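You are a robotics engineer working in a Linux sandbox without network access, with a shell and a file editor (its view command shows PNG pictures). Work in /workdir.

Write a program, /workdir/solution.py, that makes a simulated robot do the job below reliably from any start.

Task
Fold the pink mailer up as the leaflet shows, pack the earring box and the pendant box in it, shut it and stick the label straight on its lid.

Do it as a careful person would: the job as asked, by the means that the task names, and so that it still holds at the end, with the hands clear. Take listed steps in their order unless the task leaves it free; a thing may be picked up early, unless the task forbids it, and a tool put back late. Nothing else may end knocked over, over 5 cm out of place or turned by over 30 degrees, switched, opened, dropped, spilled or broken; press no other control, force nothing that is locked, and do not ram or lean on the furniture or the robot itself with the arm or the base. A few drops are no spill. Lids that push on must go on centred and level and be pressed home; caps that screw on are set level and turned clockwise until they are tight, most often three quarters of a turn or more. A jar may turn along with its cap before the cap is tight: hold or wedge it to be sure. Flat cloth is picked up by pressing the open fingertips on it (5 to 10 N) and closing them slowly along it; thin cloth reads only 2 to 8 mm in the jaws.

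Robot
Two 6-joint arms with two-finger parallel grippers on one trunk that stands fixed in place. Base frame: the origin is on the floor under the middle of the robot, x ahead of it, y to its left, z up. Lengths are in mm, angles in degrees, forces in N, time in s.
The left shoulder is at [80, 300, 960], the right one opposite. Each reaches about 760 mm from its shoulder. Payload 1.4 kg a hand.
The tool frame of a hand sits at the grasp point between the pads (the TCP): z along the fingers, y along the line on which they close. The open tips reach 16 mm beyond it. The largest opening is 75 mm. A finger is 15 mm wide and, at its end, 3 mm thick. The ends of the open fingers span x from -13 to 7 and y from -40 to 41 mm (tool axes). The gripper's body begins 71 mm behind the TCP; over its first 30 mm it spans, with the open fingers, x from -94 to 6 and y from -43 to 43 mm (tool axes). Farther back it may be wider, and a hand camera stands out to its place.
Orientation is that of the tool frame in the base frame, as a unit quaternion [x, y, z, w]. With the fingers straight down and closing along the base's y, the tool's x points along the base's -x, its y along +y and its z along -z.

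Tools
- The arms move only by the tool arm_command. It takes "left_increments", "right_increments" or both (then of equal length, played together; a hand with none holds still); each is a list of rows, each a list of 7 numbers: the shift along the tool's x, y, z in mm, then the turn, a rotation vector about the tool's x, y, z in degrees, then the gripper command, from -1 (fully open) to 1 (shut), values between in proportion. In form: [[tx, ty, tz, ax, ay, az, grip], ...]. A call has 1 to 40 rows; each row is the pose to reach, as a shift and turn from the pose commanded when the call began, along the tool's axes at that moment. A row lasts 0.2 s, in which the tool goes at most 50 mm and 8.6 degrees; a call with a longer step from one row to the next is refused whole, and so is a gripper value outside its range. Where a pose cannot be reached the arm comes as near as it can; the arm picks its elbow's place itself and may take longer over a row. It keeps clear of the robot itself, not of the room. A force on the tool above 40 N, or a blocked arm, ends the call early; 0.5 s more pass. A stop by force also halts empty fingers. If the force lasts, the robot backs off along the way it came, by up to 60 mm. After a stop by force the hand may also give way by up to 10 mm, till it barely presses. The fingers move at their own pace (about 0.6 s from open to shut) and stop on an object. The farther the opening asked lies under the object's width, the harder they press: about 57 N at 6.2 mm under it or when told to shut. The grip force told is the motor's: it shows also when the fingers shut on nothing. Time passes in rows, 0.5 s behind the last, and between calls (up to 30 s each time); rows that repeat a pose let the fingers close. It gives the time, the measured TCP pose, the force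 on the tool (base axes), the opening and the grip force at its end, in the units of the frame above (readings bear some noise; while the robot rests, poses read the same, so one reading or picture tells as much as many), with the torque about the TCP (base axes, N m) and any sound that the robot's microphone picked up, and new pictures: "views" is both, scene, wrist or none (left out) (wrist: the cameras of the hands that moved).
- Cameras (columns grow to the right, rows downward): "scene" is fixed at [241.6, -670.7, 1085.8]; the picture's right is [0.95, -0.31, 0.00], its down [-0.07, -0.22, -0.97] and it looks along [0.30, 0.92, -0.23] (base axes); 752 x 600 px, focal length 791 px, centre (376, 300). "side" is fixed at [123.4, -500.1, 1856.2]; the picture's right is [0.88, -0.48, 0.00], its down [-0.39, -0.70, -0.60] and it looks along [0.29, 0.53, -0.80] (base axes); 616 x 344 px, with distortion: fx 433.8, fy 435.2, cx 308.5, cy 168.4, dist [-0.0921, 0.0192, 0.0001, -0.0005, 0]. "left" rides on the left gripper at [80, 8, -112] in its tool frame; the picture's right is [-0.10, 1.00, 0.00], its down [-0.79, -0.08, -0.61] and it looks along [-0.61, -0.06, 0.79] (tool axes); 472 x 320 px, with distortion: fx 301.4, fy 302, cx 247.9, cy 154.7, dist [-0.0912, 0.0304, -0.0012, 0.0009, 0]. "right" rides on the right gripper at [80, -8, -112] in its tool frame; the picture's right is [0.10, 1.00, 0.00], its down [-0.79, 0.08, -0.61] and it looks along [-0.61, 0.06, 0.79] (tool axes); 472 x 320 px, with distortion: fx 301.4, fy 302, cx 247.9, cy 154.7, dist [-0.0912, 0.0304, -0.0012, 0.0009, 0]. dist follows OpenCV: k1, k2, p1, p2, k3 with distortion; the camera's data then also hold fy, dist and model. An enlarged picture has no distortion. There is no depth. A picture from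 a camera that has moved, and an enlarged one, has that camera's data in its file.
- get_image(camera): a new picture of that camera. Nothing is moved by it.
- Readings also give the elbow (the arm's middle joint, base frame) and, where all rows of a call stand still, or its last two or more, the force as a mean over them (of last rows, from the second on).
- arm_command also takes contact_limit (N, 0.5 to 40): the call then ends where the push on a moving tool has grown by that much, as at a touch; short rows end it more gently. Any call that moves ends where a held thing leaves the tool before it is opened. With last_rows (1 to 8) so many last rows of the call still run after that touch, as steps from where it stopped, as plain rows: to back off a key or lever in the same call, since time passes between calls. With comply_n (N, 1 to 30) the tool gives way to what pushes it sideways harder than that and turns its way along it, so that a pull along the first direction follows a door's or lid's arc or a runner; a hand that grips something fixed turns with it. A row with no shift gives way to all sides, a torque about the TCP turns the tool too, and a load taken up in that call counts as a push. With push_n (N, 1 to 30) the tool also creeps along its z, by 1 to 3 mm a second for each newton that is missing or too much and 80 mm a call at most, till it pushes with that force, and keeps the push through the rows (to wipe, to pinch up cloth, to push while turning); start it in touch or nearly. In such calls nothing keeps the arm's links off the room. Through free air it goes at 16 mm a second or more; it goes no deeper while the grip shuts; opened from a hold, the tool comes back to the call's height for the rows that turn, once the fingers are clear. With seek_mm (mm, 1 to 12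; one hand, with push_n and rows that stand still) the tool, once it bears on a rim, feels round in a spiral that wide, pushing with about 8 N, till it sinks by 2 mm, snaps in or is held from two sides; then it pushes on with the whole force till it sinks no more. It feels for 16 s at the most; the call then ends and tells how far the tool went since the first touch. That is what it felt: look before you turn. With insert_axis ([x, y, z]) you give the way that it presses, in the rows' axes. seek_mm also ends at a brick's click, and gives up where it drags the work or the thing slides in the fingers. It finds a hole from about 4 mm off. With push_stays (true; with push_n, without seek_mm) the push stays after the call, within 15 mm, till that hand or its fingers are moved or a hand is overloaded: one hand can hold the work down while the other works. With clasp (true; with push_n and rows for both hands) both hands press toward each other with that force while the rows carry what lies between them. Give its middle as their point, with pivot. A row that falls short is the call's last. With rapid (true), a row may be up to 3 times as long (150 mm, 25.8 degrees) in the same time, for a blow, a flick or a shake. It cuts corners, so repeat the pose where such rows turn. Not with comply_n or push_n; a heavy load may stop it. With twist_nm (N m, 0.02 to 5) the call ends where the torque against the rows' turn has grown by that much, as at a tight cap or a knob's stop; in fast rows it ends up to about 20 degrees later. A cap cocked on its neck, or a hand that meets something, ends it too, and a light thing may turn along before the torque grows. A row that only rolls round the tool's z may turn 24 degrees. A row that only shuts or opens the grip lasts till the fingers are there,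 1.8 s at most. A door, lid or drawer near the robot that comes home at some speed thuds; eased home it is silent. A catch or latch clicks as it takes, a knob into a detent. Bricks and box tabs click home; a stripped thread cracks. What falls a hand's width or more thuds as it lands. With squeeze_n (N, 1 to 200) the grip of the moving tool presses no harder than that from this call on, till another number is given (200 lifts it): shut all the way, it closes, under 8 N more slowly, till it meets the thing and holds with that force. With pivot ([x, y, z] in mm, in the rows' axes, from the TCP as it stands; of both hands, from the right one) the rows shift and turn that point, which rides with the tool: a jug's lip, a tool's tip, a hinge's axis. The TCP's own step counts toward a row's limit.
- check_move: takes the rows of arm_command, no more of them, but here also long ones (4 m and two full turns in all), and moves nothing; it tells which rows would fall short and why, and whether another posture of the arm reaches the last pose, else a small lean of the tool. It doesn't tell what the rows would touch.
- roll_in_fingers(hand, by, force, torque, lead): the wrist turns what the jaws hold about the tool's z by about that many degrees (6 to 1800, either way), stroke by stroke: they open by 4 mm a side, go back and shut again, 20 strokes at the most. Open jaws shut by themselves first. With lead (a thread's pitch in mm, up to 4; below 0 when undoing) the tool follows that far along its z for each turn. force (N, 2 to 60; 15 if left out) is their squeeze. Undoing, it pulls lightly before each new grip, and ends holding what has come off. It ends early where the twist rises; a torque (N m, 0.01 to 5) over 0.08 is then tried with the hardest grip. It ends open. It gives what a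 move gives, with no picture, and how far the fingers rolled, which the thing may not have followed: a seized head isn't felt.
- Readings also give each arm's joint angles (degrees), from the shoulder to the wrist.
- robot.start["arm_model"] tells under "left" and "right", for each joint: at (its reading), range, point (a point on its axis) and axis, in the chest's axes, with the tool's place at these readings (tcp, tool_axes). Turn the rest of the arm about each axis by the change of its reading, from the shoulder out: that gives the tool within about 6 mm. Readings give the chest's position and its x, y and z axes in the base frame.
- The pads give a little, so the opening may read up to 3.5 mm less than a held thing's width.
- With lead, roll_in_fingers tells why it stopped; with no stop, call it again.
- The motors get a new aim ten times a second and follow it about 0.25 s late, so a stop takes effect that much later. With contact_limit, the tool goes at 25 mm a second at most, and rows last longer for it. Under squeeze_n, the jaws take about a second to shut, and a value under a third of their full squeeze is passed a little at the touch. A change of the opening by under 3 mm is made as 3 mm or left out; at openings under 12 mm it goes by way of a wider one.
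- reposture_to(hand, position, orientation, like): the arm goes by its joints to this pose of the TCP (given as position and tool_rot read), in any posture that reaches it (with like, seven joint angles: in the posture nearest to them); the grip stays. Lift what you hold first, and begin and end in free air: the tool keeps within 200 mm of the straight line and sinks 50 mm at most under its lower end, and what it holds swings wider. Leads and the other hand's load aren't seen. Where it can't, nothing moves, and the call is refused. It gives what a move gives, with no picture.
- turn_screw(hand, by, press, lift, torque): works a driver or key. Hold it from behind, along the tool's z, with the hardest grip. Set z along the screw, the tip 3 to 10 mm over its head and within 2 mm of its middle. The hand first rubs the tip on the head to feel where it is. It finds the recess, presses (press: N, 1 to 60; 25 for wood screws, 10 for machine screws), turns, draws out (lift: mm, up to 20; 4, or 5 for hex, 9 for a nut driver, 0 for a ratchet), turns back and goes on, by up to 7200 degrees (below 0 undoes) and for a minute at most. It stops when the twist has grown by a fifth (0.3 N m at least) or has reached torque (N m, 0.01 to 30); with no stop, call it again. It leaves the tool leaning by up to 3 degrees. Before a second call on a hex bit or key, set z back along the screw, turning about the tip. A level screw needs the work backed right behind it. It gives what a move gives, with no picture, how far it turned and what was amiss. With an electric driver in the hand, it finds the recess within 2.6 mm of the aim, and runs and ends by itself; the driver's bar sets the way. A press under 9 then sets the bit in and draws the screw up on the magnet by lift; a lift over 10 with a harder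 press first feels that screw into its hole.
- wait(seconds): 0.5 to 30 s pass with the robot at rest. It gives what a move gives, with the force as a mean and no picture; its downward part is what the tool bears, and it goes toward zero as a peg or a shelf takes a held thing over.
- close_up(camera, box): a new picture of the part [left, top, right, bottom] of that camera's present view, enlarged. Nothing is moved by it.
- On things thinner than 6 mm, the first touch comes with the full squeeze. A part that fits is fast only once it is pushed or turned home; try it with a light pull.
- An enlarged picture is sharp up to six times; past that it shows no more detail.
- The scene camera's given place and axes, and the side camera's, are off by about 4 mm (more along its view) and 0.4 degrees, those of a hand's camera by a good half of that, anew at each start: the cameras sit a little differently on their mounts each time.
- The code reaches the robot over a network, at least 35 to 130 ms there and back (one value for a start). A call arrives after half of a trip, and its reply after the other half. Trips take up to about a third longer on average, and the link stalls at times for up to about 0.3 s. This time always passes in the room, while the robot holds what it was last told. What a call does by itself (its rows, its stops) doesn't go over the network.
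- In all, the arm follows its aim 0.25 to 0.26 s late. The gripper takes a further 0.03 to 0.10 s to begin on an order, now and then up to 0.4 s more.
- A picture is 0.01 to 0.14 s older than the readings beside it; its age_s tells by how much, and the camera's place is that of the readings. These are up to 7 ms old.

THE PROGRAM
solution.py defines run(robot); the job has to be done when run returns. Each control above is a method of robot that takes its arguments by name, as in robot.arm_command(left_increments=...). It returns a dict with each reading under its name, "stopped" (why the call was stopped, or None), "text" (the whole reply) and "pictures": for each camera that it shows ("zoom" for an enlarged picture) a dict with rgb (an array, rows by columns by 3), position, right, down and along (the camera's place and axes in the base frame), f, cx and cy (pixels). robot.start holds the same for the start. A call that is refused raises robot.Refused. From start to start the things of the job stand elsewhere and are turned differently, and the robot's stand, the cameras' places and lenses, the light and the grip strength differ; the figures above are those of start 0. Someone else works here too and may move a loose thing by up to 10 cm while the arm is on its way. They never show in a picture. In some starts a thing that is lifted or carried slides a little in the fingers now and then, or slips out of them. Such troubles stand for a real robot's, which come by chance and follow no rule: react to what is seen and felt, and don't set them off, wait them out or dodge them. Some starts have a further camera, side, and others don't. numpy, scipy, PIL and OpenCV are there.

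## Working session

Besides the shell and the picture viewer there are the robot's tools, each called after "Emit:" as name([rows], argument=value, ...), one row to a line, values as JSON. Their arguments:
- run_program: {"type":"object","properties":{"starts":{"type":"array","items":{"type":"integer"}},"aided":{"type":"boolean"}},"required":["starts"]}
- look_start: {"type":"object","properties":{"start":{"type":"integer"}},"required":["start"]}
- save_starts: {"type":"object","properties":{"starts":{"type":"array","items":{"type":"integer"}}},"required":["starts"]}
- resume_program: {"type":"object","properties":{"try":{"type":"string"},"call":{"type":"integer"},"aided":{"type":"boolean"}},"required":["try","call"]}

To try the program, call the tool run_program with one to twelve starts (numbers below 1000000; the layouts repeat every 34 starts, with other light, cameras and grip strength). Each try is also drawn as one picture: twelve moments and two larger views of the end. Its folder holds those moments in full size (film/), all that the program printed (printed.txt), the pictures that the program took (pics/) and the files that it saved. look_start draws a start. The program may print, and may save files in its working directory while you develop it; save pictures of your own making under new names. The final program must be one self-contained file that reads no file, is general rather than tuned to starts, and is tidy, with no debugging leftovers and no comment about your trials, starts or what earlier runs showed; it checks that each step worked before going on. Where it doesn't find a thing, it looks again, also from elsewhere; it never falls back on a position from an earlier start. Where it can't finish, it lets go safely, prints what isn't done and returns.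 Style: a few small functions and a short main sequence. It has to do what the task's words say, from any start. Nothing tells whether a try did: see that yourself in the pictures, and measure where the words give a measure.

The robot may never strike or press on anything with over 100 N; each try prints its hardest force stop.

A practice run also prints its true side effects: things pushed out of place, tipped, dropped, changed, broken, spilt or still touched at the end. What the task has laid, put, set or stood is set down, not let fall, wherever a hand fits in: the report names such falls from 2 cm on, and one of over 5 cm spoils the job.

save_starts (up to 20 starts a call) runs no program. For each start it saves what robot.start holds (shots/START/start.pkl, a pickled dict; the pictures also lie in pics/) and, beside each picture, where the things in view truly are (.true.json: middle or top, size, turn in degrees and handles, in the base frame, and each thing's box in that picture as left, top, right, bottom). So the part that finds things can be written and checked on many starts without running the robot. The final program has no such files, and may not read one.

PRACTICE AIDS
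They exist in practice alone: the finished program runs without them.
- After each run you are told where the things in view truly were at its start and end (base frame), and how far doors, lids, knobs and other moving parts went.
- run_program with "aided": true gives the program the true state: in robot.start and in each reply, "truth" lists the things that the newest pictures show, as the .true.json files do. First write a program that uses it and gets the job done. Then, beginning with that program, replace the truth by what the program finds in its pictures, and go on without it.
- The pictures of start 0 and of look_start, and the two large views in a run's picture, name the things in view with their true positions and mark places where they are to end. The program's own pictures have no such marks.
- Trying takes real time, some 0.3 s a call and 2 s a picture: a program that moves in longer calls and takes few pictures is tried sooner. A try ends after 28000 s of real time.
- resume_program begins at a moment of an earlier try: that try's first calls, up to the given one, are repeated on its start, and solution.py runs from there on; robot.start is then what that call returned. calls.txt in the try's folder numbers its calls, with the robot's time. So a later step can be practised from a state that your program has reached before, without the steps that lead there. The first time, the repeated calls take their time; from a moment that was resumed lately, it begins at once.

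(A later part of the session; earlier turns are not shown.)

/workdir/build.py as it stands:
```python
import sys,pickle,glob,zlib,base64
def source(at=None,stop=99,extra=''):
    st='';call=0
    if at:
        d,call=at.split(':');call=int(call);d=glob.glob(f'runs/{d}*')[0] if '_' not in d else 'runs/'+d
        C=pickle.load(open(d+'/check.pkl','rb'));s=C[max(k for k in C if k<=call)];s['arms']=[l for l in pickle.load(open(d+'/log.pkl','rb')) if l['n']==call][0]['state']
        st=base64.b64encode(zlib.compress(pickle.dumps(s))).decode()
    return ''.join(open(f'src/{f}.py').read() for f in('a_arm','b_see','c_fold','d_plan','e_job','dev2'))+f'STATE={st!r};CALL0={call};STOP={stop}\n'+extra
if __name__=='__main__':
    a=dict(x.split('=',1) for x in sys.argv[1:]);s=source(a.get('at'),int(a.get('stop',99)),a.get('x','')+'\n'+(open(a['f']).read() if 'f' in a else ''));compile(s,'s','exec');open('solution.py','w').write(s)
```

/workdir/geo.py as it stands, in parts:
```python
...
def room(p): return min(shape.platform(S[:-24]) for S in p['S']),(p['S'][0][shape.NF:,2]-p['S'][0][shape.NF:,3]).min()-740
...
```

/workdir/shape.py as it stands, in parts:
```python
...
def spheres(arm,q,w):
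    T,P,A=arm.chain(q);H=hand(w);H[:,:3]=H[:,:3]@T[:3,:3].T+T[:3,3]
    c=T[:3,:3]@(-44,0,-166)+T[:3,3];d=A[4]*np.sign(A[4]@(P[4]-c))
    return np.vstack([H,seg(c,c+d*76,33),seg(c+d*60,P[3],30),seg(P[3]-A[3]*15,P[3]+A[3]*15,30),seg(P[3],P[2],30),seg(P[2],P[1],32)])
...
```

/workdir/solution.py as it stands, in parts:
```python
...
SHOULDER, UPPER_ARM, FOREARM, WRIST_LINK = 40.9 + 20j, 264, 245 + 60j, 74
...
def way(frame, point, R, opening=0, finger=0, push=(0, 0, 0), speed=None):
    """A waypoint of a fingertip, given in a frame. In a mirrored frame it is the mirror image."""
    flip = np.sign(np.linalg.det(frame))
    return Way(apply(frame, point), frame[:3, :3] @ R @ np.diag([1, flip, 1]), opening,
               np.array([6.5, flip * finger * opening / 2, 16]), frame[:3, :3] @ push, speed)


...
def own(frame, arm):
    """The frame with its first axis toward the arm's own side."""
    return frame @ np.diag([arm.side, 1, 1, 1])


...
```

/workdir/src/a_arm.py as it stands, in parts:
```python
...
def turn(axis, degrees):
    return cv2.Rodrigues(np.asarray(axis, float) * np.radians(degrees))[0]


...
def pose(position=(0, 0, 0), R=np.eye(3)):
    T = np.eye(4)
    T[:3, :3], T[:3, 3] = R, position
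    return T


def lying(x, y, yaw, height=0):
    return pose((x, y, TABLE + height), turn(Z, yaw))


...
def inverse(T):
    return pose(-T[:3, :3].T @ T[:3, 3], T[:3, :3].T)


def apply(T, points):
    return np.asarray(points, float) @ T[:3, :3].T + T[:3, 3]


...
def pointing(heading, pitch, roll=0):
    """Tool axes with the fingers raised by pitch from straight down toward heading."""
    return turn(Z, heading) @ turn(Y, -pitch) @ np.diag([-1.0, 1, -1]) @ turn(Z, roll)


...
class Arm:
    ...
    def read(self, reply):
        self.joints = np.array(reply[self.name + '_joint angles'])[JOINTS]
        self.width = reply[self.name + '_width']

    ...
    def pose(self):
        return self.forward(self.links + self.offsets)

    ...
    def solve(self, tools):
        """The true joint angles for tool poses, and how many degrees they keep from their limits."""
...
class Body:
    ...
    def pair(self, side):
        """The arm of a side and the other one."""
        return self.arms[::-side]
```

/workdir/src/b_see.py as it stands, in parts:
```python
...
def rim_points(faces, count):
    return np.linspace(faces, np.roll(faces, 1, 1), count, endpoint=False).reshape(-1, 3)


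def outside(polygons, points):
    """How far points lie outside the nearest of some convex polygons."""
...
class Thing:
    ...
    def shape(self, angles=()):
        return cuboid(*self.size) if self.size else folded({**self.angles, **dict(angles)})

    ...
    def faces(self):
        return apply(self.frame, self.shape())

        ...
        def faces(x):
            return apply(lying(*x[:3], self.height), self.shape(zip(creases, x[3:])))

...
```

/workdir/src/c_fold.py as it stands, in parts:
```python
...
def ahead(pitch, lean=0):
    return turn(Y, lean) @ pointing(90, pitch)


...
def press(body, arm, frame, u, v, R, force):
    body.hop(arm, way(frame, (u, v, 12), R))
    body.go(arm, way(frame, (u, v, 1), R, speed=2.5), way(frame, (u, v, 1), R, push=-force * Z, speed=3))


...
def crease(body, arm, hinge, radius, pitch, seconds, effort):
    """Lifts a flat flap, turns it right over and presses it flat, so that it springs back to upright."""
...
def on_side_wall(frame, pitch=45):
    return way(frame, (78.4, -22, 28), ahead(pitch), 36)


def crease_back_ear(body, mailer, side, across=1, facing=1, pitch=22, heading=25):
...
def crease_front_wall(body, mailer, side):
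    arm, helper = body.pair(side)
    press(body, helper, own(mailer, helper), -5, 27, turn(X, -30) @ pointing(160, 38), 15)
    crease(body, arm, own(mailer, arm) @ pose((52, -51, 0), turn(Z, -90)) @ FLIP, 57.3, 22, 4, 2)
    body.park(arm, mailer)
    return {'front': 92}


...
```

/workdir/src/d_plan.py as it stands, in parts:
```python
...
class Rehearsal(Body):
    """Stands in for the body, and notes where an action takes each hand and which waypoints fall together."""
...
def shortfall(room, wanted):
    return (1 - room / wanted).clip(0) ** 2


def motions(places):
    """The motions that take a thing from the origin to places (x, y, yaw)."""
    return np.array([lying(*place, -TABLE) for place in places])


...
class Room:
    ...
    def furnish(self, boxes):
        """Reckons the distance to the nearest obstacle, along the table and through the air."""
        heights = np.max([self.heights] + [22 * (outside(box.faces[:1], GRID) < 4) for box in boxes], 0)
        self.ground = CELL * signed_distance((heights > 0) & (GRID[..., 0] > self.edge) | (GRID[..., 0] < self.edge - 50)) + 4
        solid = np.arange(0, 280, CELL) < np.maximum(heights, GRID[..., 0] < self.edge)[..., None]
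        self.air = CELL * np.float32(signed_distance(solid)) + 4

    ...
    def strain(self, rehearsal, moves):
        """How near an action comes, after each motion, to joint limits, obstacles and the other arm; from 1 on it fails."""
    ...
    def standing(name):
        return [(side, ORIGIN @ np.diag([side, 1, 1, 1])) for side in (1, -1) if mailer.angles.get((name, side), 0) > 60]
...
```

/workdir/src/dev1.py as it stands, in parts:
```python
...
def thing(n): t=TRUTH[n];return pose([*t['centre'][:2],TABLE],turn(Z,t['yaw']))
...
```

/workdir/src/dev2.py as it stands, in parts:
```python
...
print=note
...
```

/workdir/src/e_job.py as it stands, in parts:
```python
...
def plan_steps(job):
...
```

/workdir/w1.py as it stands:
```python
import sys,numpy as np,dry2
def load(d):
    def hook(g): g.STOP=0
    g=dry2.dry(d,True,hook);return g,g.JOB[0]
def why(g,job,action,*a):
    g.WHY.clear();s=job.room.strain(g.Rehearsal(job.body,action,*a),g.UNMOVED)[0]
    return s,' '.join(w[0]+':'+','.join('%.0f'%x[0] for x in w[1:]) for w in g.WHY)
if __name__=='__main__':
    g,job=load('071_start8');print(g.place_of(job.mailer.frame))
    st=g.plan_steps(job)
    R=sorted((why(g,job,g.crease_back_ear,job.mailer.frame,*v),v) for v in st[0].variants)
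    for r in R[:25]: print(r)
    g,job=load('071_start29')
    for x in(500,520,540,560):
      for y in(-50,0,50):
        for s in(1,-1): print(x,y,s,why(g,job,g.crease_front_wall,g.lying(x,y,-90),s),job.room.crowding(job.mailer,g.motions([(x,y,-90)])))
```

View /workdir/v/lay.png

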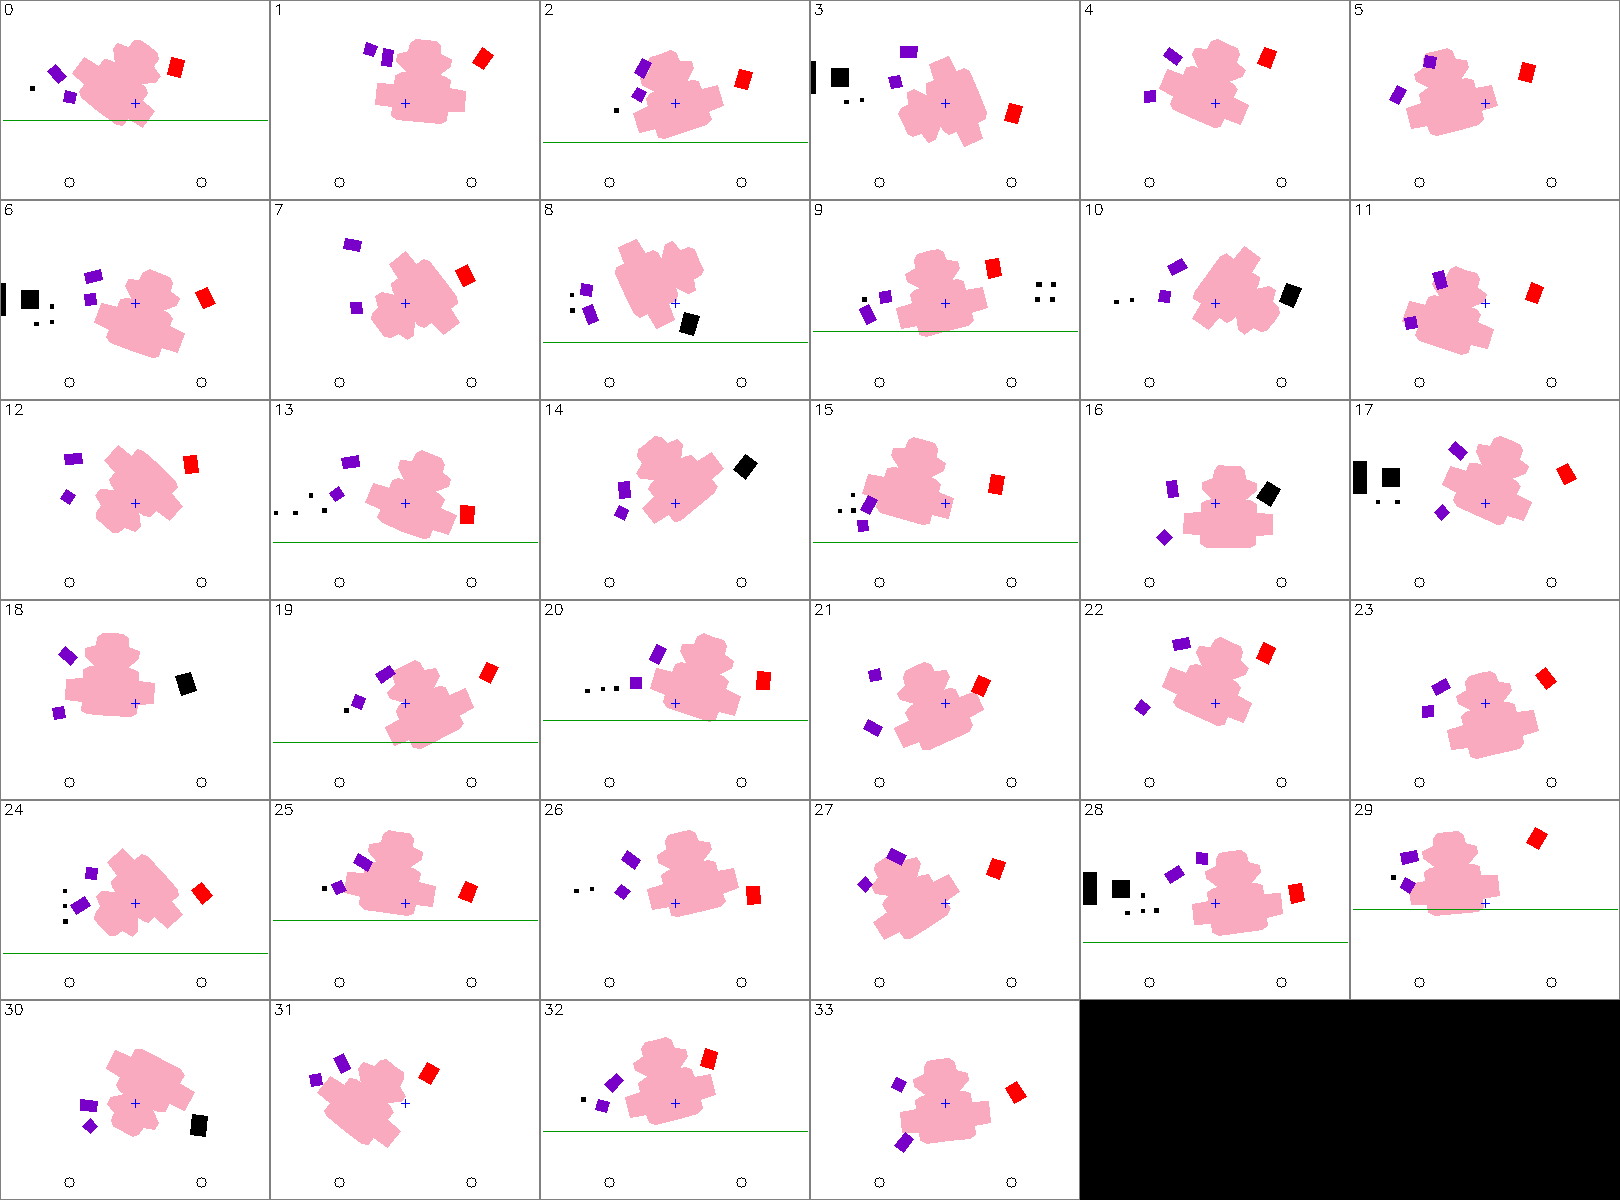

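```bash
cd /workdir && cat > w2.py <<'EOF'
from w1 import *
from itertools import product
g,job=load('071_start9')
steps=g.plan_steps(job)
job.room.heights=125*(g.GRID[...,0]<168);job.room.edge=100;job.room.furnish([])
P=np.array(list(product(range(300,640,10),range(-120,121,30),range(-130,-49,10))),float)
done=set()
for st in steps[1:]:
    if st.name in done: continue
    done.add(st.name)
    for v in st.variants[:2]:
        s=job.room.strain(g.Rehearsal(job.body,st.action,g.ORIGIN,*v),g.motions(P));ok=P[s<0.3]
        o9=ok[(ok[:,2]==-90)&(ok[:,1]==0)]
        print(st.name,[a for a in v if np.ndim(a)==0],'n',len(ok),'far',ok[ok[:,0].argmax()] if len(ok) else None,'straight',o9[[0,-1],0] if len(o9) else None)
EOF
python w2.py
```

```text
0 go  
0 aside earring box here 0.51 grasp 0.00 best 0.05 [530 320 -90]  
0 DONE  
071_start9 edge 290.0 7s
stand the front wall up [1] n 344 far [450.  60. -80.] straight [350. 410.]
stand the front wall up [-1] n 313 far [440. -90. -90.] straight [350. 420.]
fold a front ear in [1] n 1062 far [600. -30. -90.] straight [320. 600.]
fold a front ear in [-1] n 1069 far [610.  30. -90.] straight [320. 600.]
crease the other back ear [1] n 1010 far [ 520. -120.  -80.] straight [300. 460.]
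crease the other back ear [-1] n 916 far [510. 120. -90.] straight [300. 450.]
stand the back wall up and roll a side wall [-1] n 126 far [420. -60. -70.] straight [350. 410.]
stand the back wall up and roll a side wall [1] n 142 far [420.   0. -90.] straight [350. 420.]
roll the other side wall [1] n 1454 far [ 630.  -60. -100.] straight [370. 630.]
roll the other side wall [-1] n 1425 far [630. -30. -90.] straight [370. 630.]
pack the pendant box [] n 1615 far [ 620.  120. -100.] straight [330. 540.]
pack the earring box [] n 1371 far [590. 120. -50.] straight [300. 500.]
fold a lid wing [1] n 342 far [470. -60. -90.] straight [300. 470.]
fold a lid wing [-1] n 349 far [480. -30. -90.] straight [300. 470.]
fold the tuck flap [-1] n 445 far [510. -30. -70.] straight [320. 390.]
fold the tuck flap [1] n 415 far [ 510.  -60. -110.] straight [330. 410.]
shut the lid [1] n 979 far [ 590. -120. -130.] straight [300. 420.]
shut the lid [-1] n 887 far [570.   0. -50.] straight [300. 410.]
stick the label on [] n 624 far [550. -30. -50.] straight [330. 390.]
stick the label on [] n 434 far [550. -30. -50.] straight None
```

```bash
cd /workdir && cat > w3.py <<'EOF'
from w1 import *
g,job=load('071_start9')
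steps=g.plan_steps(job)
xs=np.arange(360,640,5);M=g.motions([(x,0,-90) for x in xs]);done=set()
for st in steps[1:]:
    if st.name in done: continue
    done.add(st.name)
    r=g.Rehearsal(job.body,st.action,g.ORIGIN,*st.variants[0]);print(st.name)
    for a,W in r.ways.items():
        if W:
            m=a.solve(M[:,None]@np.array([w.tool for w in W]))[1]
            far=[xs[np.argmax(np.r_[m[:-1,i]<4,True])] for i in range(len(W))]
            print('  ',a.name,' '.join(f'{i}:{f}(z{w.point[2]-740:.0f})' for i,(f,w) in enumerate(zip(far,W)) if f<(545 if 'front wall' in st.name else 480)))
EOF
python w3.py
```

```text
0 go  
0 aside earring box here 0.51 grasp 0.00 best 0.05 [530 320 -90]  
0 DONE  
071_start9 edge 290.0 8s
stand the front wall up
   left 0:415(z110) 1:430(z12) 2:430(z1) 3:430(z1)
   right 11:510(z36)
fold a front ear in
   left 
   right 
crease the other back ear
   left 
   right 11:465(z30)
stand the back wall up and roll a side wall
   left 0:415(z110) 1:420(z85) 2:430(z15) 3:430(z15) 4:430(z15) 5:430(z15) 6:430(z15)
   right 0:450(z110) 1:455(z99) 2:465(z29) 3:465(z29) 4:465(z29) 5:465(z29) 6:465(z29)
roll the other side wall
   left 
   right 
pack the pendant box
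   left 
pack the earring box
   left 
fold a lid wing
   left 
   right 
fold the tuck flap
   left 0:395(z230) 1:395(z230) 2:395(z230) 3:395(z230) 4:430(z187) 5:430(z187) 6:430(z187) 7:430(z187) 8:430(z187) 9:450(z182)
   right 
shut the lid
   right 0:430(z205) 1:435(z187) 2:450(z173)
stick the label on
   left 0:395(z110) 1:410(z69) 2:410(z58) 3:410(z58) 4:415(z110) 5:425(z69) 6:430(z58) 7:430(z58)
   right 
```

```bash
cd /workdir && cat shape.py && grep -n "ahead(" old/src_071/*.py | grep -i -n "box\|pack" ; grep -n -i "pendant\|earring" old/src_071/*.py e1[0-6].py | cut -c1-220
```

```text
import numpy as np,cv2
from scipy.spatial import cKDTree
def seg(a,b,r,step=12):
    n=int(np.linalg.norm(np.subtract(a,b))/step)+2
    return np.c_[np.linspace(a,b,n),np.full(n,r)]
def hand(w):
    S=[]
    for s in(1,-1):
        for z,x0,t in((14,-5,3),(5,-13,5),(-11,-29,7),(-28,-45,13),(-42,-65,19),(-56,-96,24)):
            S.append(seg((6.5-t/2,s*(w/2+t/2),z),(x0+t/2,s*(w/2+t/2),z),t/2,8))
    global NF;NF=sum(map(len,S))
    for y in(-31,-10,10,31): S.append(seg((-6,y,-77),(-86,y,-77),12))
    S+=[seg((-44,0,-100),(-44,0,-175),30),seg((0,0,-124),(85,0,-124),7),[[90,0,-122,14]]]
    return np.vstack(S)
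def spheres(arm,q,w):
    T,P,A=arm.chain(q);H=hand(w);H[:,:3]=H[:,:3]@T[:3,:3].T+T[:3,3]
    c=T[:3,:3]@(-44,0,-166)+T[:3,3];d=A[4]*np.sign(A[4]@(P[4]-c))
    return np.vstack([H,seg(c,c+d*76,33),seg(c+d*60,P[3],30),seg(P[3]-A[3]*15,P[3]+A[3]*15,30),seg(P[3],P[2],30),seg(P[2],P[1],32)])
def gap(a,b):
    D=np.linalg.norm(a[:,None,:3]-b[:,:3],axis=2)-a[:,None,3]-b[:,3];return D.min()
def platform(a):
    d=np.c_[a[:,0]-162,a[:,2]-860];return (np.linalg.norm(np.maximum(d,0),axis=1)+np.minimum(d.max(1),0)-a[:,3]).min()
if __name__=='__main__':
    from lg import *;from rect import proj
    L=load('019');l=[l for l in L if 'zoom' in l.get('pictures',{})][1];ims=[]
    for p,r in((L[0]['pictures']['side'],L[0]),(dict(L[0]['pictures']['scene'],rgb=cv2.imread(sorted(glob.glob('runs/019*/film/*'))[11])[...,::-1]),L[-2])):
        im=p['rgb'][...,::-1].copy();print(im.shape)
        for h,o in(('right',[0.62,0.19,-0.3,0.36,1.87,-2.42]),('left',[1.22,-1.65,2.79,-3.69,1.26,-0.47])):
            a=G['Arm'](h,L[0]);a.read(r);S=spheres(a,a.joints+o,a.width)
            for s,u in zip(S[::2],proj(p,S[::2,:3])):
                z=(s[:3]-p['position'])@p['along']
                if z>50 and abs(u).max()<3000: cv2.circle(im,tuple(u.astype(int)),int(s[3]*p['f']/z),(0,255,0) if h=='right' else (0,0,255))
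        ims.append(cv2.resize(im,(600,im.shape[0]*600//im.shape[1])))
    cv2.imwrite('v/a.jpg',np.vstack(ims))
old/src_071/dev1.py:25:def inside(): print({n:apply(inverse(true_frame()),TRUTH[n+' box']['centre']).round() for n in('earring','pendant')})
```

```bash
cd /workdir && cat > w4.py <<'EOF'
from w1 import *
import shape
g,job=load('071_start9')
m=job.mailer;m.frame=g.lying(400,0,-90)
m.angles={'front':90,'back':84,**{(n,s):a for s in(1,-1) for n,a in(('wall',90),('rim',83),('lining',97),('front ear',90),('back ear',90))}}
P=g.rim_points(m.faces,10);P=P[P[:,2]>750]
for pk in g.PACKING:
    r=g.Rehearsal(job.body,g.put_box_in,m.frame,*pk)
    for w in r.ways[r.left]:
        S=shape.spheres(r.left,r.left.solve(w.tool)[0],w.opening)[shape.NF:]
        D=np.linalg.norm(S[:,None,:3]-P,axis=2)-S[:,None,3];i,j=np.unravel_index(D.argmin(),D.shape)
        print(g.apply(g.inverse(m.frame),w.point).round(),D.min().round(),g.apply(g.inverse(w.tool),S[i,:3]).round(),g.apply(g.inverse(m.frame),P[j]).round())
EOF
python w4.py
```

```text
0 go  
0 aside earring box here 0.51 grasp 0.00 best 0.05 [530 320 -90]  
0 DONE  
071_start9 edge 290.0 8s
[-152.  -10.   85.] 66.0 [-86. -31. -77.] [-69.  71. 195.]
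[-152.  -10.   85.] 66.0 [-86. -31. -77.] [-69.  71. 195.]
[18. -7. 85.] 41.0 [-86. -31. -77.] [ 50.  73. 212.]
[18.  5. 70.] 31.0 [-86. -31. -77.] [ 55.  73. 210.]
[18.  5. 28.] 23.0 [-86. -10. -77.] [ 28.  68. 158.]
[18.  5.  4.] 23.0 [ -6. -31. -77.] [ 47. -51.  58.]
[18.  5.  4.] 23.0 [ -6. -31. -77.] [ 47. -51.  58.]
[18.  5.  4.] 23.0 [ -6. -31. -77.] [ 47. -51.  58.]
[18.  5.  4.] 23.0 [ -6. -31. -77.] [ 47. -51.  58.]
[18.  5.  4.] 23.0 [ -6. -31. -77.] [ 47. -51.  58.]
[18.  5. 80.] 29.0 [-86. -31. -77.] [ 51.  73. 211.]
[-208.  -12.   85.] 75.0 [-86.  31. -77.] [-123.   65.  137.]
[-208.  -12.   85.] 75.0 [-86.  31. -77.] [-123.   65.  137.]
[-38.  -9.  85.] 36.0 [ -6.  31. -77.] [-69.  69. 173.]
[-38.   3.  70.] 22.0 [ -6.  31. -77.] [-58.  68. 158.]
[-38.   3.  28.] -11.0 [ -89.   61. -166.] [-10.  73. 212.]
[-38.   3.   4.] -23.0 [ -89.   61. -166.] [-10.  73. 212.]
[-38.   3.   4.] -23.0 [ -89.   61. -166.] [-10.  73. 212.]
[-38.   3.   4.] -23.0 [ -89.   61. -166.] [-10.  73. 212.]
[-38.   3.   4.] -23.0 [ -89.   61. -166.] [-10.  73. 212.]
[-38.   3.   4.] -23.0 [ -89.   61. -166.] [-10.  73. 212.]
[-38.   3.  80.] 24.0 [ -6.  31. -77.] [-58.  68. 158.]
```

```bash
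cd /workdir && grep -l "earring" runs/*/printed.txt | tr '\n' ' '; for f in $(grep -l "'earring'" runs/*/printed.txt | tail -2); do echo; echo $f; cut -c1-200 $f | head -24; done
```

```text
runs/003_start0/printed.txt runs/005_start9/printed.txt runs/046_start9/printed.txt runs/047_start9/printed.txt runs/048_start9/printed.txt 
runs/047_start9/printed.txt
120 gripped 48.6 [-1  3  2] M386,1,741,-85,0 rFE89 rBE89 rO90 rT82 rI97
123 set [-1  2  4] M388,0,741,-85,0 F89 B83 rFE89 lBE90 rBE90 lO90 lT82 lI97 rO90 rT82 rI97
127 pushed  M395,-18,741,-83,0 F89 B83 lBE90 lO90 lT82 lI97 rT82 rI97
{'earring': array([ 9.,  1., 11.]), 'pendant': array([-372.,   20.,    9.])}
130 gripped 46.6 [-2  2  2] M395,-18,741,-83,0 rFE89 rBE90 rO90 rT82 rI97
!! 133 stops so far 1, the hardest at 40 N
STOPPED 133 stopped in row 10 (left hand): the force on the tool passed its limit at 40 N (the readings are from after the stop); the commanded pose is now the measured one
133 set [10  6 38] M401,-24,741,-83,0 F89 B83 rFE89 lBE90 lO90 lT82 lI97 rO90 rT82 rI97
!! 134 stops so far 1, the hardest at 40 N
{'earring': array([ 9.,  2., 11.]), 'pendant': array([-24.,   2.,  24.])}
!! 136 stops so far 1, the hardest at 40 N
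!! 137 stops so far 1, the hardest at 40 N
137 packed  M401,-24,741,-83,0 rFE89 lBE90 rBE90 lO90 lT82 lI97 rO90 rT82 rI97
unreachable right [ 515. -174.  890.] [  4.  63.  35.  86.  44. -95.] 41
Traceback (most recent call last):
  File "solution.py", line 461, in run
    try: main(robot)
         ~~~~^^^^^^^
  File "solution.py", line 503, in main
    fold_wing(b,A,L,M());fold_wing(b,L,A,M());park(b,L,M());snap(robot,(0,0,90))

runs/048_start9/printed.txt
122 gripped 46.6 [-1  1  0] M386,1,741,-85,0 rFE89 rBE89 rO90 rT82 rI97
125 set [2 2 8] M387,0,741,-85,0 F89 B83 rFE89 lBE90 rBE90 lO90 lT82 lI97 rO90 rT82 rI97
{'earring': array([-266.,   84.,    9.]), 'pendant': array([17.,  1., 11.])}
130 gripped 48.4 [1 4 4] M387,0,741,-85,0 rFE89 rBE90 rO90 rT82 rI97
133 set [2 1 2] M387,0,741,-85,0 F89 B82 Lid-4 rFE89 lBE90 rBE90 lO90 lT82 lI97 rO90 rI97
{'earring': array([-40.,   1.,  11.]), 'pendant': array([17.,  1., 11.])}
137 packed  M387,0,741,-85,0 rFE89 lBE90 rBE90 lO90 lT82 lI97 rO90 rT82 rI97
140 pinched 1.4  M386,-1,741,-84,0 B83 Lid6 lBE90 rBE90 lO90 lT82 lI97 rT82
142 round [-14  31  -2] M384,-3,741,-85,0 B83 Lid7 lBE90 rBE90 lT82 rO90 rT82 rI97 rW134
143 flat 4.8 [-20   5  -3] M387,-1,741,-85,0 B83 Lid7 lBE90 rBE90 lT82 rO90 rT82 rI97 rW172
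145 free [23 26  0] M387,-2,741,-84,0 B83 Lid7 lBE90 rBE90 lT82 rO90 rT82 rI97 rW91
150 pinched 1.4  M383,-6,741,-82,0 B83 Lid7 lBE90 rBE90 lT82 rO90 rT82 rI97 rW91
152 round [-14  31  -2] M382,-5,741,-82,0 B83 Lid7 lBE90 rBE90 lO90 lT82 lI97 rT82 lW123 rW91
153 flat 3.7 [-21   3  -2] M383,-8,741,-81,0 B83 Lid7 lBE90 rBE90 lO90 lT82 lI97 rT82 lW172 rW91
155 free [23 24 -1] M384,-6,741,-82,0 B83 Lid8 lBE90 rBE90 lO90 lT82 lI97 rT82 lW92 rW91
161 pinched 1.1  M375,-5,741,-84,0 B83 Tk3 rFE89 rBE90 lT82 rO90 rT82 rI97 lW92 rW91
162 tuck bent  M375,-6,748,-84,7 F89 B83 Lid4 Tk79 rFE89 rBE90 rO90 rT82 rI97 lW92 rW91
165 tuck free  M385,-2,741,-84,0 B83 Tk38 rFE89 rBE90 lT82 rO90 rT82 rI97 lW92 rW91
168 tucked [ -5  -1 147] M381,-1,741,-84,0 F89 B91 Lid28 Tk38 lT83 lI97 rO90 rT82 rI97 lW92 rW91
170 braced [-1 54 10] M381,-1,741,-84,0 B91 Lid28 Tk38 lBE90 rBE90 lO90 lT83 lI97 rI97 lW92 rW91
171 down [ -7 -23 123] M387,2,741,-85,0 B91 Lid50 Tk38 lBE90 rBE90 lO90 lT83 lI97 rI97 lW92 rW91
172 down [ -7 -35 103] M388,2,741,-85,0 F89 B91 Lid64 Tk38 lBE90 rBE90 lO90 lT83 lI97 lW92 rW91
173 down [ -5 -41  84] M389,1,741,-85,0 F89 B91 Lid76 Tk38 lBE90 rBE90 lO90 lT83 lI97 lW92 rW91
174 down [ -4 -44  68] M390,0,741,-84,0 F89 B91 Lid85 Tk38 lBE90 rBE90 lO90 lI97 rT82 lW92 rW91
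```

```bash
cd /workdir && cat > ed.py <<'EOF'
def sub(f,a,b,n=1):
    p=f'/workdir/src/{f}.py';s=open(p).read()
    assert s.count(a)>=1,(f,a)
    assert n==0 or s.count(a)==n,(f,a,s.count(a))
    open(p,'w').write(s.replace(a,b))
EOF
python - <<'EOF'
from ed import sub
sub('a_arm','''        """Points from the elbow to the wrist."""
        heading, shoulder, elbow = np.exp(1j * np.radians(np.moveaxis(joints[..., None, :3] * (self.side, 1, 1), -1, 0)))
        span = SHOULDER + shoulder * (UPPER_ARM + elbow * FOREARM.conjugate() * np.array([0.4, 0.6, 0.8, 1]))
''','''        """Points from the elbow to the wrist's motor."""
        heading, shoulder, elbow, wrist = np.exp(1j * np.radians(np.moveaxis(joints[..., None, :4] * (self.side, 1, 1, 1), -1, 0)))
        beyond = FOREARM.conjugate() * np.array([0.4, 0.6, 0.8, 1, 1]) + wrist * WRIST_MOTOR * np.array([0, 0, 0, 0, 1])
        span = SHOULDER + shoulder * (UPPER_ARM + elbow * beyond)
''')
sub('a_arm','SHOULDER, UPPER_ARM, FOREARM, WRIST_LINK = 40.9 + 20j, 264, 245 + 60j, 74','SHOULDER, UPPER_ARM, FOREARM, WRIST_LINK, WRIST_MOTOR = 40.9 + 20j, 264, 245 + 60j, 74, 74 - 70j')
sub('d_plan','32, 32, 32, 38]','32, 32, 32, 38, 33]')
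sub('d_plan','shortfall(floor[..., 0].min(1) - self.edge, 20)','shortfall(floor[..., 0].min(1) - self.edge + 35, 50)')
sub('d_plan','[(box, 18) for box in boxes] + [(label, 35)]','[(box, 18) for box in boxes] + [(label, 35)]')
sub('d_plan','''            rough &= outside(thing.faces[:1], GRID) > margin
''','''            rough &= outside(thing.faces[:1] + np.multiply.outer([[0], [margin]], X), GRID) > margin
''')
sub('c_fold','''def crease_back_ear(body, mailer, side, across=1, facing=1, pitch=22, heading=25):''','''def crease_back_ear(body, mailer, side, pitch, across=1, facing=1, heading=25, spot=(-50, 36)):''')
sub('c_fold','press(body, helper, frame, -50, 36, pointing(heading, 42), 15)','press(body, helper, frame, *spot, pointing(heading, 42), 15)')
sub('c_fold','''def crease_front_wall(body, mailer, side):
    arm, helper = body.pair(side)
    press(body, helper, own(mailer, helper), -5, 27, turn(X, -30) @ pointing(160, 38), 15)
    crease(body, arm, own(mailer, arm) @ pose((52, -51, 0), turn(Z, -90)) @ FLIP, 57.3, 22, 4, 2)''','''def crease_front_wall(body, mailer, side, pitch, spot, R):
    arm, helper = body.pair(side)
    press(body, helper, own(mailer, helper), *spot, R, 15)
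    crease(body, arm, own(mailer, arm) @ pose((52, -51, 0), turn(Z, -90)) @ FLIP, 57.3, pitch, 4, 2)''')
sub('e_job','''    any_way = [(side, across, facing, pitch, heading) for pitch, heading, facing, across, side
               in product((22, 32, 42), (25, -20, 70, -65, 110, -110), (1, -1), (1, -1), (1, -1))]
''','''    any_way = [(side, pitch, across, facing, heading, spot) for spot, pitch, heading, facing, across, side
               in product(((-50, 36), (10, 118)), (22, 32, 42), (25, -20, 70, -65, 110, -110, -145), (1, -1), (1, -1), (1, -1))]
    near_or_far = [(side, *stance) for stance in ((22, (-5, 27), turn(X, -30) @ pointing(160, 38)), (32, (0, 32), turn(X, -12) @ pointing(168, 46)),
                                                  (42, (5, 36), pointing(170, 49))) for side in (1, -1)]
''')
sub('e_job','crease_front_wall, SIDES)','crease_front_wall, near_or_far)')
sub('e_job',"crease_back_ear, SIDES)","crease_back_ear, list(product((1, -1), (22, 32, 42))))")
sub('e_job','PACKING = [(pose((18, 3, 0)), ahead(33)), (pose((-40, 3, 0), turn(Z, -90)), ahead(20))]','PACKING = [(pose((33 * side, 3, 4), turn(Y, -9 * side)), ahead(33)) for side in (1, -1)]')
EOF
(timeout 500 python dry2.py 071_start9 071_start8 > /tmp/a.txt 2>&1 & timeout 500 python dry2.py 071_start29 071_start24 > /tmp/b.txt 2>&1; wait; cat /tmp/a.txt /tmp/b.txt)
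```

```text
0 go  
0 aside earring box here 0.51 grasp 0.00 best 0.07 [490 320 -30]  
0 crease a back ear 0.00 [1, 22, 1, 1, 25]  
1 stand the front wall up 0.10 [1, 42]  
3 room here 0.65 best 0.00 of 1046  
3 slide right [397.  17. -75.] [397.   2. -80.]  
3 DONE  
071_start9 edge 290.0 27s
TIGHT r:fetch_label/peel_label obst -9
0 go  
0 crease a back ear 2.43 [-1, 42, -1, 1, -145]  
0 crease a back ear: there is no room for it  
0 crease a back ear 2.43 [-1, 42, -1, 1, -145]  
0 crease a back ear: there is no room for it  
0 crease a back ear 2.43 [-1, 42, -1, 1, -145]  
0 crease a back ear: there is no room for it  
0 crease a back ear 2.43 [-1, 42, -1, 1, -145]  
0 crease a back ear: there is no room for it  
0 GAVE UP crease a back ear  
071_start8 edge 240.0 17s
0 go  
0 aside pendant box here 14.76 grasp 0.00 best 0.11 [ 475  480 -150]  
0 aside earring box here 1.38 grasp 0.00 best 0.23 [435 420 -70]  
0 crease a back ear 0.00 [-1, 22, 1, 1, 25]  
1 room here 0.86 best 0.05 of 1008  
1 slide left [483. 142. -84.] [528.  22. -89.]  
3 room here 29.29 best 0.84 of 820  
3 slide right [528.  22. -89.] [423.  -8. -94.]  
3 room here 0.84 best 0.64 of 855  
3 slide left [423.  -8. -94.] [423. -23. -89.]  
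3 room here 0.64 best 0.73 of 841  
3 room here 0.62 best 0.00 of 1137  
3 slide right [423. -23. -89.] [453. -23. -89.]  
3 room here 14.31 best 0.00 of 1034  
3 slide left [453. -23. -89.] [483.  22. -69.]  
3 DONE  
071_start29 edge 395.0 39s
TIGHT l:fetch_box/pick_box obst 4
TIGHT r:fetch_label/peel_label obst -10
0 go  
0 aside pendant box here 1.14 grasp 0.00 best 0.08 [ 265  340 -150]  
0 aside earring box here 1.50 grasp 0.00 best 0.10 [525 340 -90]  
0 crease a back ear 0.00 [-1, 22, -1, -1, 25]  
1 room here 62.10 best 0.01 of 1004  
1 slide left [481. -42.  42.] [391. -42. -23.]  
1 room here 39.12 best 0.01 of 1004  
1 slide right [391. -42. -23.] [376. -42. -83.]  
3 room here 0.65 best 0.65 of 1  
3 roll the other side wall 0.65 [1]  
3 DONE  
071_start24 edge 185.0 28s
TIGHT l:clear_table/put_aside/pick_box obst 2
TIGHT l:clear_table/put_aside/set_box_down obst 4
TIGHT l:roll_other_wall/pinch obst 3
TIGHT r:roll_other_wall/roll_side_wall/hop obst 0
TIGHT r:roll_other_wall/roll_side_wall obst 4
TIGHT r:fetch_label/peel_label obst -10
```

```bash
cd /workdir && cat > w5.py <<'EOF'
from w1 import *
from itertools import product
g,job=load('071_start8');F=job.mailer.frame
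R=sorted((why(g,job,g.crease_back_ear,F,s,p,a,f,h,sp),(s,p,a,f,h,sp)) for s,p,a,f,h,sp in product((1,-1),(22,42),(1,-1),(1,-1),range(-180,180,20),((-50,36),(10,118),(-20,104),(40,125),(100,140),(165,30),(-20,36))))
for r in R[:12]: print(r)
job.room.heights=125*(g.GRID[...,0]<168);job.room.edge=100;job.room.furnish([])
for st in g.plan_steps(job):
    print(st.name,[ '%.2f %s'%why(g,job,st.action,g.lying(390,0,-90),*v) for v in st.variants[:6:2]])
EOF
python w5.py
```

```text
0 go  
0 DONE  
071_start8 edge 240.0 8s
((np.float64(0.2979429963472409), 'l:42,43 r:29,68 a:14'), (-1, 42, -1, 1, -100, (100, 140)))
((np.float64(0.5863031852071678), 'l:42,43 r:52,58 a:7'), (-1, 42, -1, 1, -120, (100, 140)))
((np.float64(0.8818434787209197), 'l:42,43 r:63,47 a:2'), (-1, 42, -1, 1, -140, (100, 140)))
((np.float64(1.140204033891038), 'l:42,43 r:63,22 a:-2'), (-1, 42, -1, 1, -160, (100, 140)))
((np.float64(1.2168952460280877), 'l:42,43 r:27,74 a:-3'), (-1, 42, -1, 1, -160, (-20, 104)))
((np.float64(1.2405668716431295), 'l:42,43 r:15,120 a:-3'), (-1, 42, -1, 1, -140, (-20, 104)))
((np.float64(1.568990913201976), 'l:42,43 r:30,96 a:-8'), (-1, 42, -1, 1, -120, (40, 125)))
((np.float64(2.050305191274214), 'l:42,43 r:11,120 a:-13'), (-1, 42, -1, 1, -120, (10, 118)))
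((np.float64(2.052469687409647), 'l:42,43 r:42,16 a:-13'), (-1, 42, -1, 1, -180, (10, 118)))
((np.float64(2.0675471072535694), 'l:42,43 r:46,87 a:-13'), (-1, 42, -1, 1, -140, (40, 125)))
((np.float64(2.3419032019102723), 'l:12,34 r:15,120 a:-16'), (-1, 22, -1, 1, -140, (-20, 104)))
((np.float64(2.370805007742715), 'l:42,43 r:53,43 a:-16'), (-1, 42, -1, 1, -160, (40, 125)))
crease a back ear ['0.00 l:59,140 r:40,140 a:33', '44.98 l:-26,136 r:-19,140 a:-44', '83.68 l:59,140 r:-56,223 a:32']
stand the front wall up ['0.13 l:19,207 r:32,54 a:19', '0.29 l:50,166 r:31,54 a:14', '0.05 l:52,149 r:24,54 a:24']
fold a front ear in ['0.00 l:48,127 r:29,84 a:63']
fold a front ear in ['0.00 l:48,127 r:29,84 a:63']
crease the other back ear ['0.00 l:59,140 r:40,140 a:33', '0.02 l:59,140 r:42,126 a:26', '0.09 l:47,140 r:54,140 a:21']
stand the back wall up and roll a side wall ['0.00 l:16,47 r:27,60 a:56']
roll the other side wall ['0.00 l:39,29 r:21,47 a:49']
pack the pendant box ['0.00 l:43,66']
pack the earring box ['0.00 l:47,66']
fold a lid wing ['0.00 l:27,166 r:33,166 a:86']
fold a lid wing ['0.00 l:27,166 r:33,166 a:86']
fold the tuck flap ['0.34 l:4,92 r:44,128 a:68']
shut the lid ['0.00 r:31,130']
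stick the label on ['0.39 l:4,211 r:41,44 a:29', '0.39 l:4,211 r:35,43 a:33']
```

```bash
cd /workdir && python - <<'EOF'
from ed import sub
sub('c_fold','''heading=25, spot=(-50, 36)):''','''heading=25, spot=(-50, 36), slant=42):''')
sub('c_fold','pointing(heading, 42), 15)','pointing(heading, slant), 15)')
sub('d_plan','margin.min(1) - 1, 7)','margin.min(1) - 1, 5)')
EOF
cat > w5.py <<'EOF'
from w1 import *
from itertools import product
g,job=load('071_start8');F=job.mailer.frame
R=sorted((why(g,job,g.crease_back_ear,F,s,p,a,f,h,sp,49),(s,p,a,f,h,sp)) for s,p,a,f,h,sp in product((1,-1),(42,48),(1,-1),(1,-1),range(-180,180,20),((-50,36),(10,118),(-20,104),(-50,104),(60,120),(165,30),(-20,36),(10,36))))
for r in R[:22]: print(r)
r=g.Rehearsal(job.body,g.crease_back_ear,F,1,42,1,-1,110);print(r.right.solve(np.array([w.tool for w in r.ways[r.right]]))[1].round())
EOF
python w5.py
```

```text
0 go  
0 DONE  
071_start8 edge 240.0 8s
((np.float64(0.04361143901303869), 'l:39,47 r:12,105 a:24'), (-1, 48, -1, 1, -140, (-50, 104)))
((np.float64(0.10799808975304602), 'l:39,47 r:16,92 a:20'), (-1, 48, -1, 1, -100, (60, 120)))
((np.float64(0.16811725215425868), 'l:42,43 r:12,105 a:18'), (-1, 42, -1, 1, -140, (-50, 104)))
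((np.float64(0.19890147576953449), 'l:39,47 r:27,92 a:17'), (-1, 48, -1, 1, -160, (-50, 104)))
((np.float64(0.36148379851489754), 'l:39,47 r:47,76 a:12'), (-1, 48, -1, 1, -120, (60, 120)))
((np.float64(0.4384310939006912), 'l:39,47 r:24,111 a:10'), (-1, 48, -1, 1, -120, (10, 118)))
((np.float64(0.5445003489518936), 'l:42,43 r:16,92 a:8'), (-1, 42, -1, 1, -100, (60, 120)))
((np.float64(0.7051564138321988), 'l:42,43 r:27,92 a:5'), (-1, 42, -1, 1, -160, (-50, 104)))
((np.float64(0.7918122147803291), 'l:39,47 r:61,61 a:3'), (-1, 48, -1, 1, -140, (60, 120)))
((np.float64(0.8968049033516655), 'l:39,47 r:45,108 a:2'), (-1, 48, -1, 1, -140, (10, 118)))
((np.float64(0.95357718133618), 'l:39,47 r:31,120 a:1'), (-1, 48, -1, 1, -140, (-20, 104)))
((np.float64(1.0183450933823097), 'l:42,43 r:47,76 a:-0'), (-1, 42, -1, 1, -120, (60, 120)))
((np.float64(1.1440060916536543), 'l:42,43 r:24,111 a:-2'), (-1, 42, -1, 1, -120, (10, 118)))
((np.float64(1.1692868954708047), 'l:39,47 r:41,69 a:-2'), (-1, 48, -1, 1, -160, (-20, 104)))
((np.float64(1.3430903648508294), 'l:39,47 r:65,21 a:-5'), (-1, 48, -1, 1, -160, (60, 120)))
((np.float64(1.4203585190182115), 'l:39,47 r:53,57 a:-6'), (-1, 48, -1, 1, -160, (10, 118)))
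((np.float64(1.5357671556396175), 'l:39,47 r:1,115 a:7'), (-1, 48, -1, 1, -120, (-20, 104)))
((np.float64(1.608723750230349), 'l:42,43 r:31,120 a:-8'), (-1, 42, -1, 1, -140, (-20, 104)))
((np.float64(1.6830019040091961), 'l:42,43 r:61,61 a:-9'), (-1, 42, -1, 1, -140, (60, 120)))
((np.float64(1.7427907028404743), 'l:42,43 r:41,69 a:-10'), (-1, 42, -1, 1, -160, (-20, 104)))
((np.float64(1.7561954138604763), 'l:39,47 r:27,66 a:-10'), (-1, 48, -1, 1, -180, (-50, 104)))
((np.float64(1.8304017500022722), 'l:42,43 r:45,108 a:-11'), (-1, 42, -1, 1, -140, (10, 118)))
[  8.  25.  26.  24.  18.  18.  18.  19.  18. -10. -19. -19.  20.  37.  37.  37.  36.  36.  36.  36.  36.  36.  36.  36.  36.  36.  36.  36.  36.  36.  36.  36.  36.  36.  36.]
```

```bash
cd /workdir && python - <<'EOF'
from ed import sub
sub('c_fold','''heading=25, spot=(-50, 36), slant=42):''','''heading=25, v=36, slant=42):''')
sub('c_fold','frame, *spot, pointing(heading, slant), 15)','frame, -50, v, pointing(heading, slant), 15)')
sub('e_job','''heading, spot) for spot, pitch''','''heading, *hold) for hold, pitch''')
sub('e_job','((-50, 36), (10, 118))','((36, 42), (104, 49))')
sub('e_job','-110, -145)','-110, -140)')
sub('e_job','strains.min() + 0.03','strains.min() + 0.14')
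sub('d_plan',"[(side, on_side_wall(frame)) for side, frame in standing('lining')]","[(side, on_side_wall(frame, pitch)) for side, frame in standing('lining') for pitch in (45, 20)]")
sub('c_fold',"way(frame, (78.4, -22, 28), ahead(pitch), 36)","way(frame, (78.4, -22, 28), ahead(pitch), 36)")
EOF
python build.py
```

```text
(no output)
```

Emit:
run_program(starts=[9], aided=true)

```text
start 9: the program ran to its end; ended at 420 s after 172 calls; force stops 0; side effects: none; picture: runs/072_start9/film.png
truly, at the start (base frame, mm): pink mailer middle [398.0, 17.0, 741.0], turned -76.0 degrees; earring box middle [448.0, 272.0, 749.0], turned 8.0 degrees; pink mailer inside top [402.0, 18.0, 742.0], turned -76.0 degrees; pendant box middle [369.0, 354.0, 749.0], turned 118.0 degrees; label middle [578.0, -217.0, 802.0], turned -81.0 degrees; black clay slug middle [435.0, -420.0, 747.0], turned -90.0 degrees; white clay slug middle [435.0, -485.0, 747.0], turned -90.0 degrees; pink mailer left inner wall middle [355.0, 183.0, 741.0], turned to -0.0 degrees (shut 90.0, open 0.0); pink mailer left front ear middle [297.0, 95.0, 741.0], turned to -0.0 degrees (shut 90.0, open 0.0); pink mailer left wall top middle [363.0, 154.0, 741.0], turned to -0.0 degrees (shut 90.0, open 0.0); pink mailer left outer wall middle [370.0, 124.0, 741.0], turned to -0.0 degrees (shut 90.0, open 0.0); purple clay slug middle [505.0, -425.0, 747.0], turned -90.0 degrees; pink clay slug middle [505.0, -490.0, 747.0], turned -90.0 degrees; pink mailer left back ear middle [449.0, 134.0, 741.0], turned to 0.0 degrees (shut 90.0, open 0.0); pink mailer front wall middle [321.0, -3.0, 741.0], turned to 0.0 degrees (shut 90.0, open 0.0); daisy clay bead middle [435.0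, 370.0, 748.0], turned -90.0 degrees
truly, at the end (base frame, mm): pink mailer middle [409.0, 20.0, 741.0], turned -73.0 degrees; earring box middle [508.0, 316.0, 749.0], turned -28.0 degrees; pink mailer inside top [413.0, 21.0, 742.0], turned -73.0 degrees; pendant box middle [369.0, 354.0, 749.0], turned 118.0 degrees; label middle [578.0, -217.0, 802.0], turned -81.0 degrees; pink mailer left inner wall middle [358.0, 184.0, 741.0], turned to -0.0 degrees (shut 90.0, open 0.0); pink mailer left wall top middle [367.0, 155.0, 741.0], turned to -0.0 degrees (shut 90.0, open 0.0); pink mailer right front ear middle [364.0, -99.0, 741.0], turned to 0.0 degrees (shut 90.0, open 0.0); pink mailer left outer wall middle [377.0, 125.0, 741.0], turned to 0.1 degrees (shut 90.0, open 0.0); daisy clay bead middle [435.0, 370.0, 748.0], turned -90.0 degrees; pink mailer right inner wall middle [460.0, -144.0, 741.0], turned to -0.0 degrees (shut 90.0, open 0.0); pink mailer right wall top middle [451.0, -115.0, 741.0], turned to -0.0 degrees (shut 90.0, open 0.0); pink mailer left front ear middle [305.0, 93.0, 741.0], turned to 0.3 degrees (shut 90.0, open 0.0); pink mailer right outer wall middle [441.0, -85.0, 741.0], turned to 0.0 degrees (shut 90.0, open 0.0); pink mailer left back ear middle [454.0, 139.0, 741.0], turned to 0.1 degrees (shut 90.0, open 0.0); brass spacer bead middle [435.0, 430.0, 744.0], turned -90.0 degrees
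truly, parts that move: pink mailer left inner wall turns from 90 (shut) to 0 (open) degrees: -0 at the start, -0 to -0 on the way, -0 at the end; pink mailer left front ear turns from 90 (shut) to 0 (open) degrees: -0 at the start, -0 to 0.3 on the way, 0.3 at the end; pink mailer left wall top turns from 90 (shut) to 0 (open) degrees: -0 at the start, -0 to -0 on the way, -0 at the end; pink mailer left outer wall turns from 90 (shut) to 0 (open) degrees: -0 at the start, -0 to 0.1 on the way, 0.1 at the end; pink mailer left back ear turns from 90 (shut) to 0 (open) degrees: 0 at the start, 0 to 0.1 on the way, 0.1 at the end; pink mailer front wall turns from 90 (shut) to 0 (open) degrees: 0 at the start, 0 to 0.2 on the way, 0 at the end; pink mailer right wall top turns from 90 (shut) to 0 (open) degrees: -0 at the start, -0 to -0 on the way, -0 at the end; pink mailer right inner wall turns from 90 (shut) to 0 (open) degrees: -0 at the start, -0 to -0 on the way, -0 at the end
172 GAVE UP stand the front wall up
```

```bash
cd /workdir && cat runs/072_start9/notes.txt
```

```text
0 go  
13 spot pink mailer 0.82  
47 calibrated 0.96  
47 spot pendant box 0.67  
47 fit pend 1124 68  
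47 spot earring box 0.44  
47 fit earr 1443 48  
47 spot label 0.72  
47 fit labe 1227 110  
49 fit earr 114 6  M396,17,-75
49 fit earr 174 5  
49 aside earring box here 0.51 grasp 0.00 best 0.06 [510 320 -30]  
60 fit pink 486 12  
60 err [-0.5 -0.7  0.1]   
60 crease a back ear 0.00 [1, 22, 1, 1, 25, 36, 42]  
64 edge [47.6 -1.3  1.2] 
66 pried  rBE20
77 fit pink 516 13  rBE95
77 err [-0.3  0.  -0.9]   
77 stand the front wall up 0.10 [1, 42]  
81 edge [57.1  0.   1.7] 
83 pried  M399,17,-74
94 fit pink 526 14  
94 err [-0.   0.8 -0.3]   
94 stand the front wall up: the card did not stay folded  
103 fit pink 533 12  
103 err [-0.1 -0.9 -0.3]   
103 stand the front wall up 0.10 [1, 42]  
107 edge [55.3 -0.6  1.5] 
109 pried  
120 fit pink 533 17  
120 err [ 0.7  0.5 -0.6]   
120 stand the front wall up: the card did not stay folded  
129 fit pink 536 14  
129 err [ 0.3 -0.2 -0.7]   
129 stand the front wall up 0.05 [1, 42]  
133 edge [55.8  0.1  1.6] M403,18,-73
135 pried  
146 fit pink 538 19  
146 err [ 0.7  0.6 -0.1]   
146 stand the front wall up: the card did not stay folded  
155 fit pink 545 16  
155 err [ 0.6 -0.1 -0.2]   
155 stand the front wall up 0.05 [1, 42]  
159 edge [54.  -0.   1.7] M406,20,-72
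161 pried  
172 fit pink 545 17  
172 err [ 0.2  0.4 -0.4]   
172 stand the front wall up: the card did not stay folded  
172 GAVE UP stand the front wall up  
```

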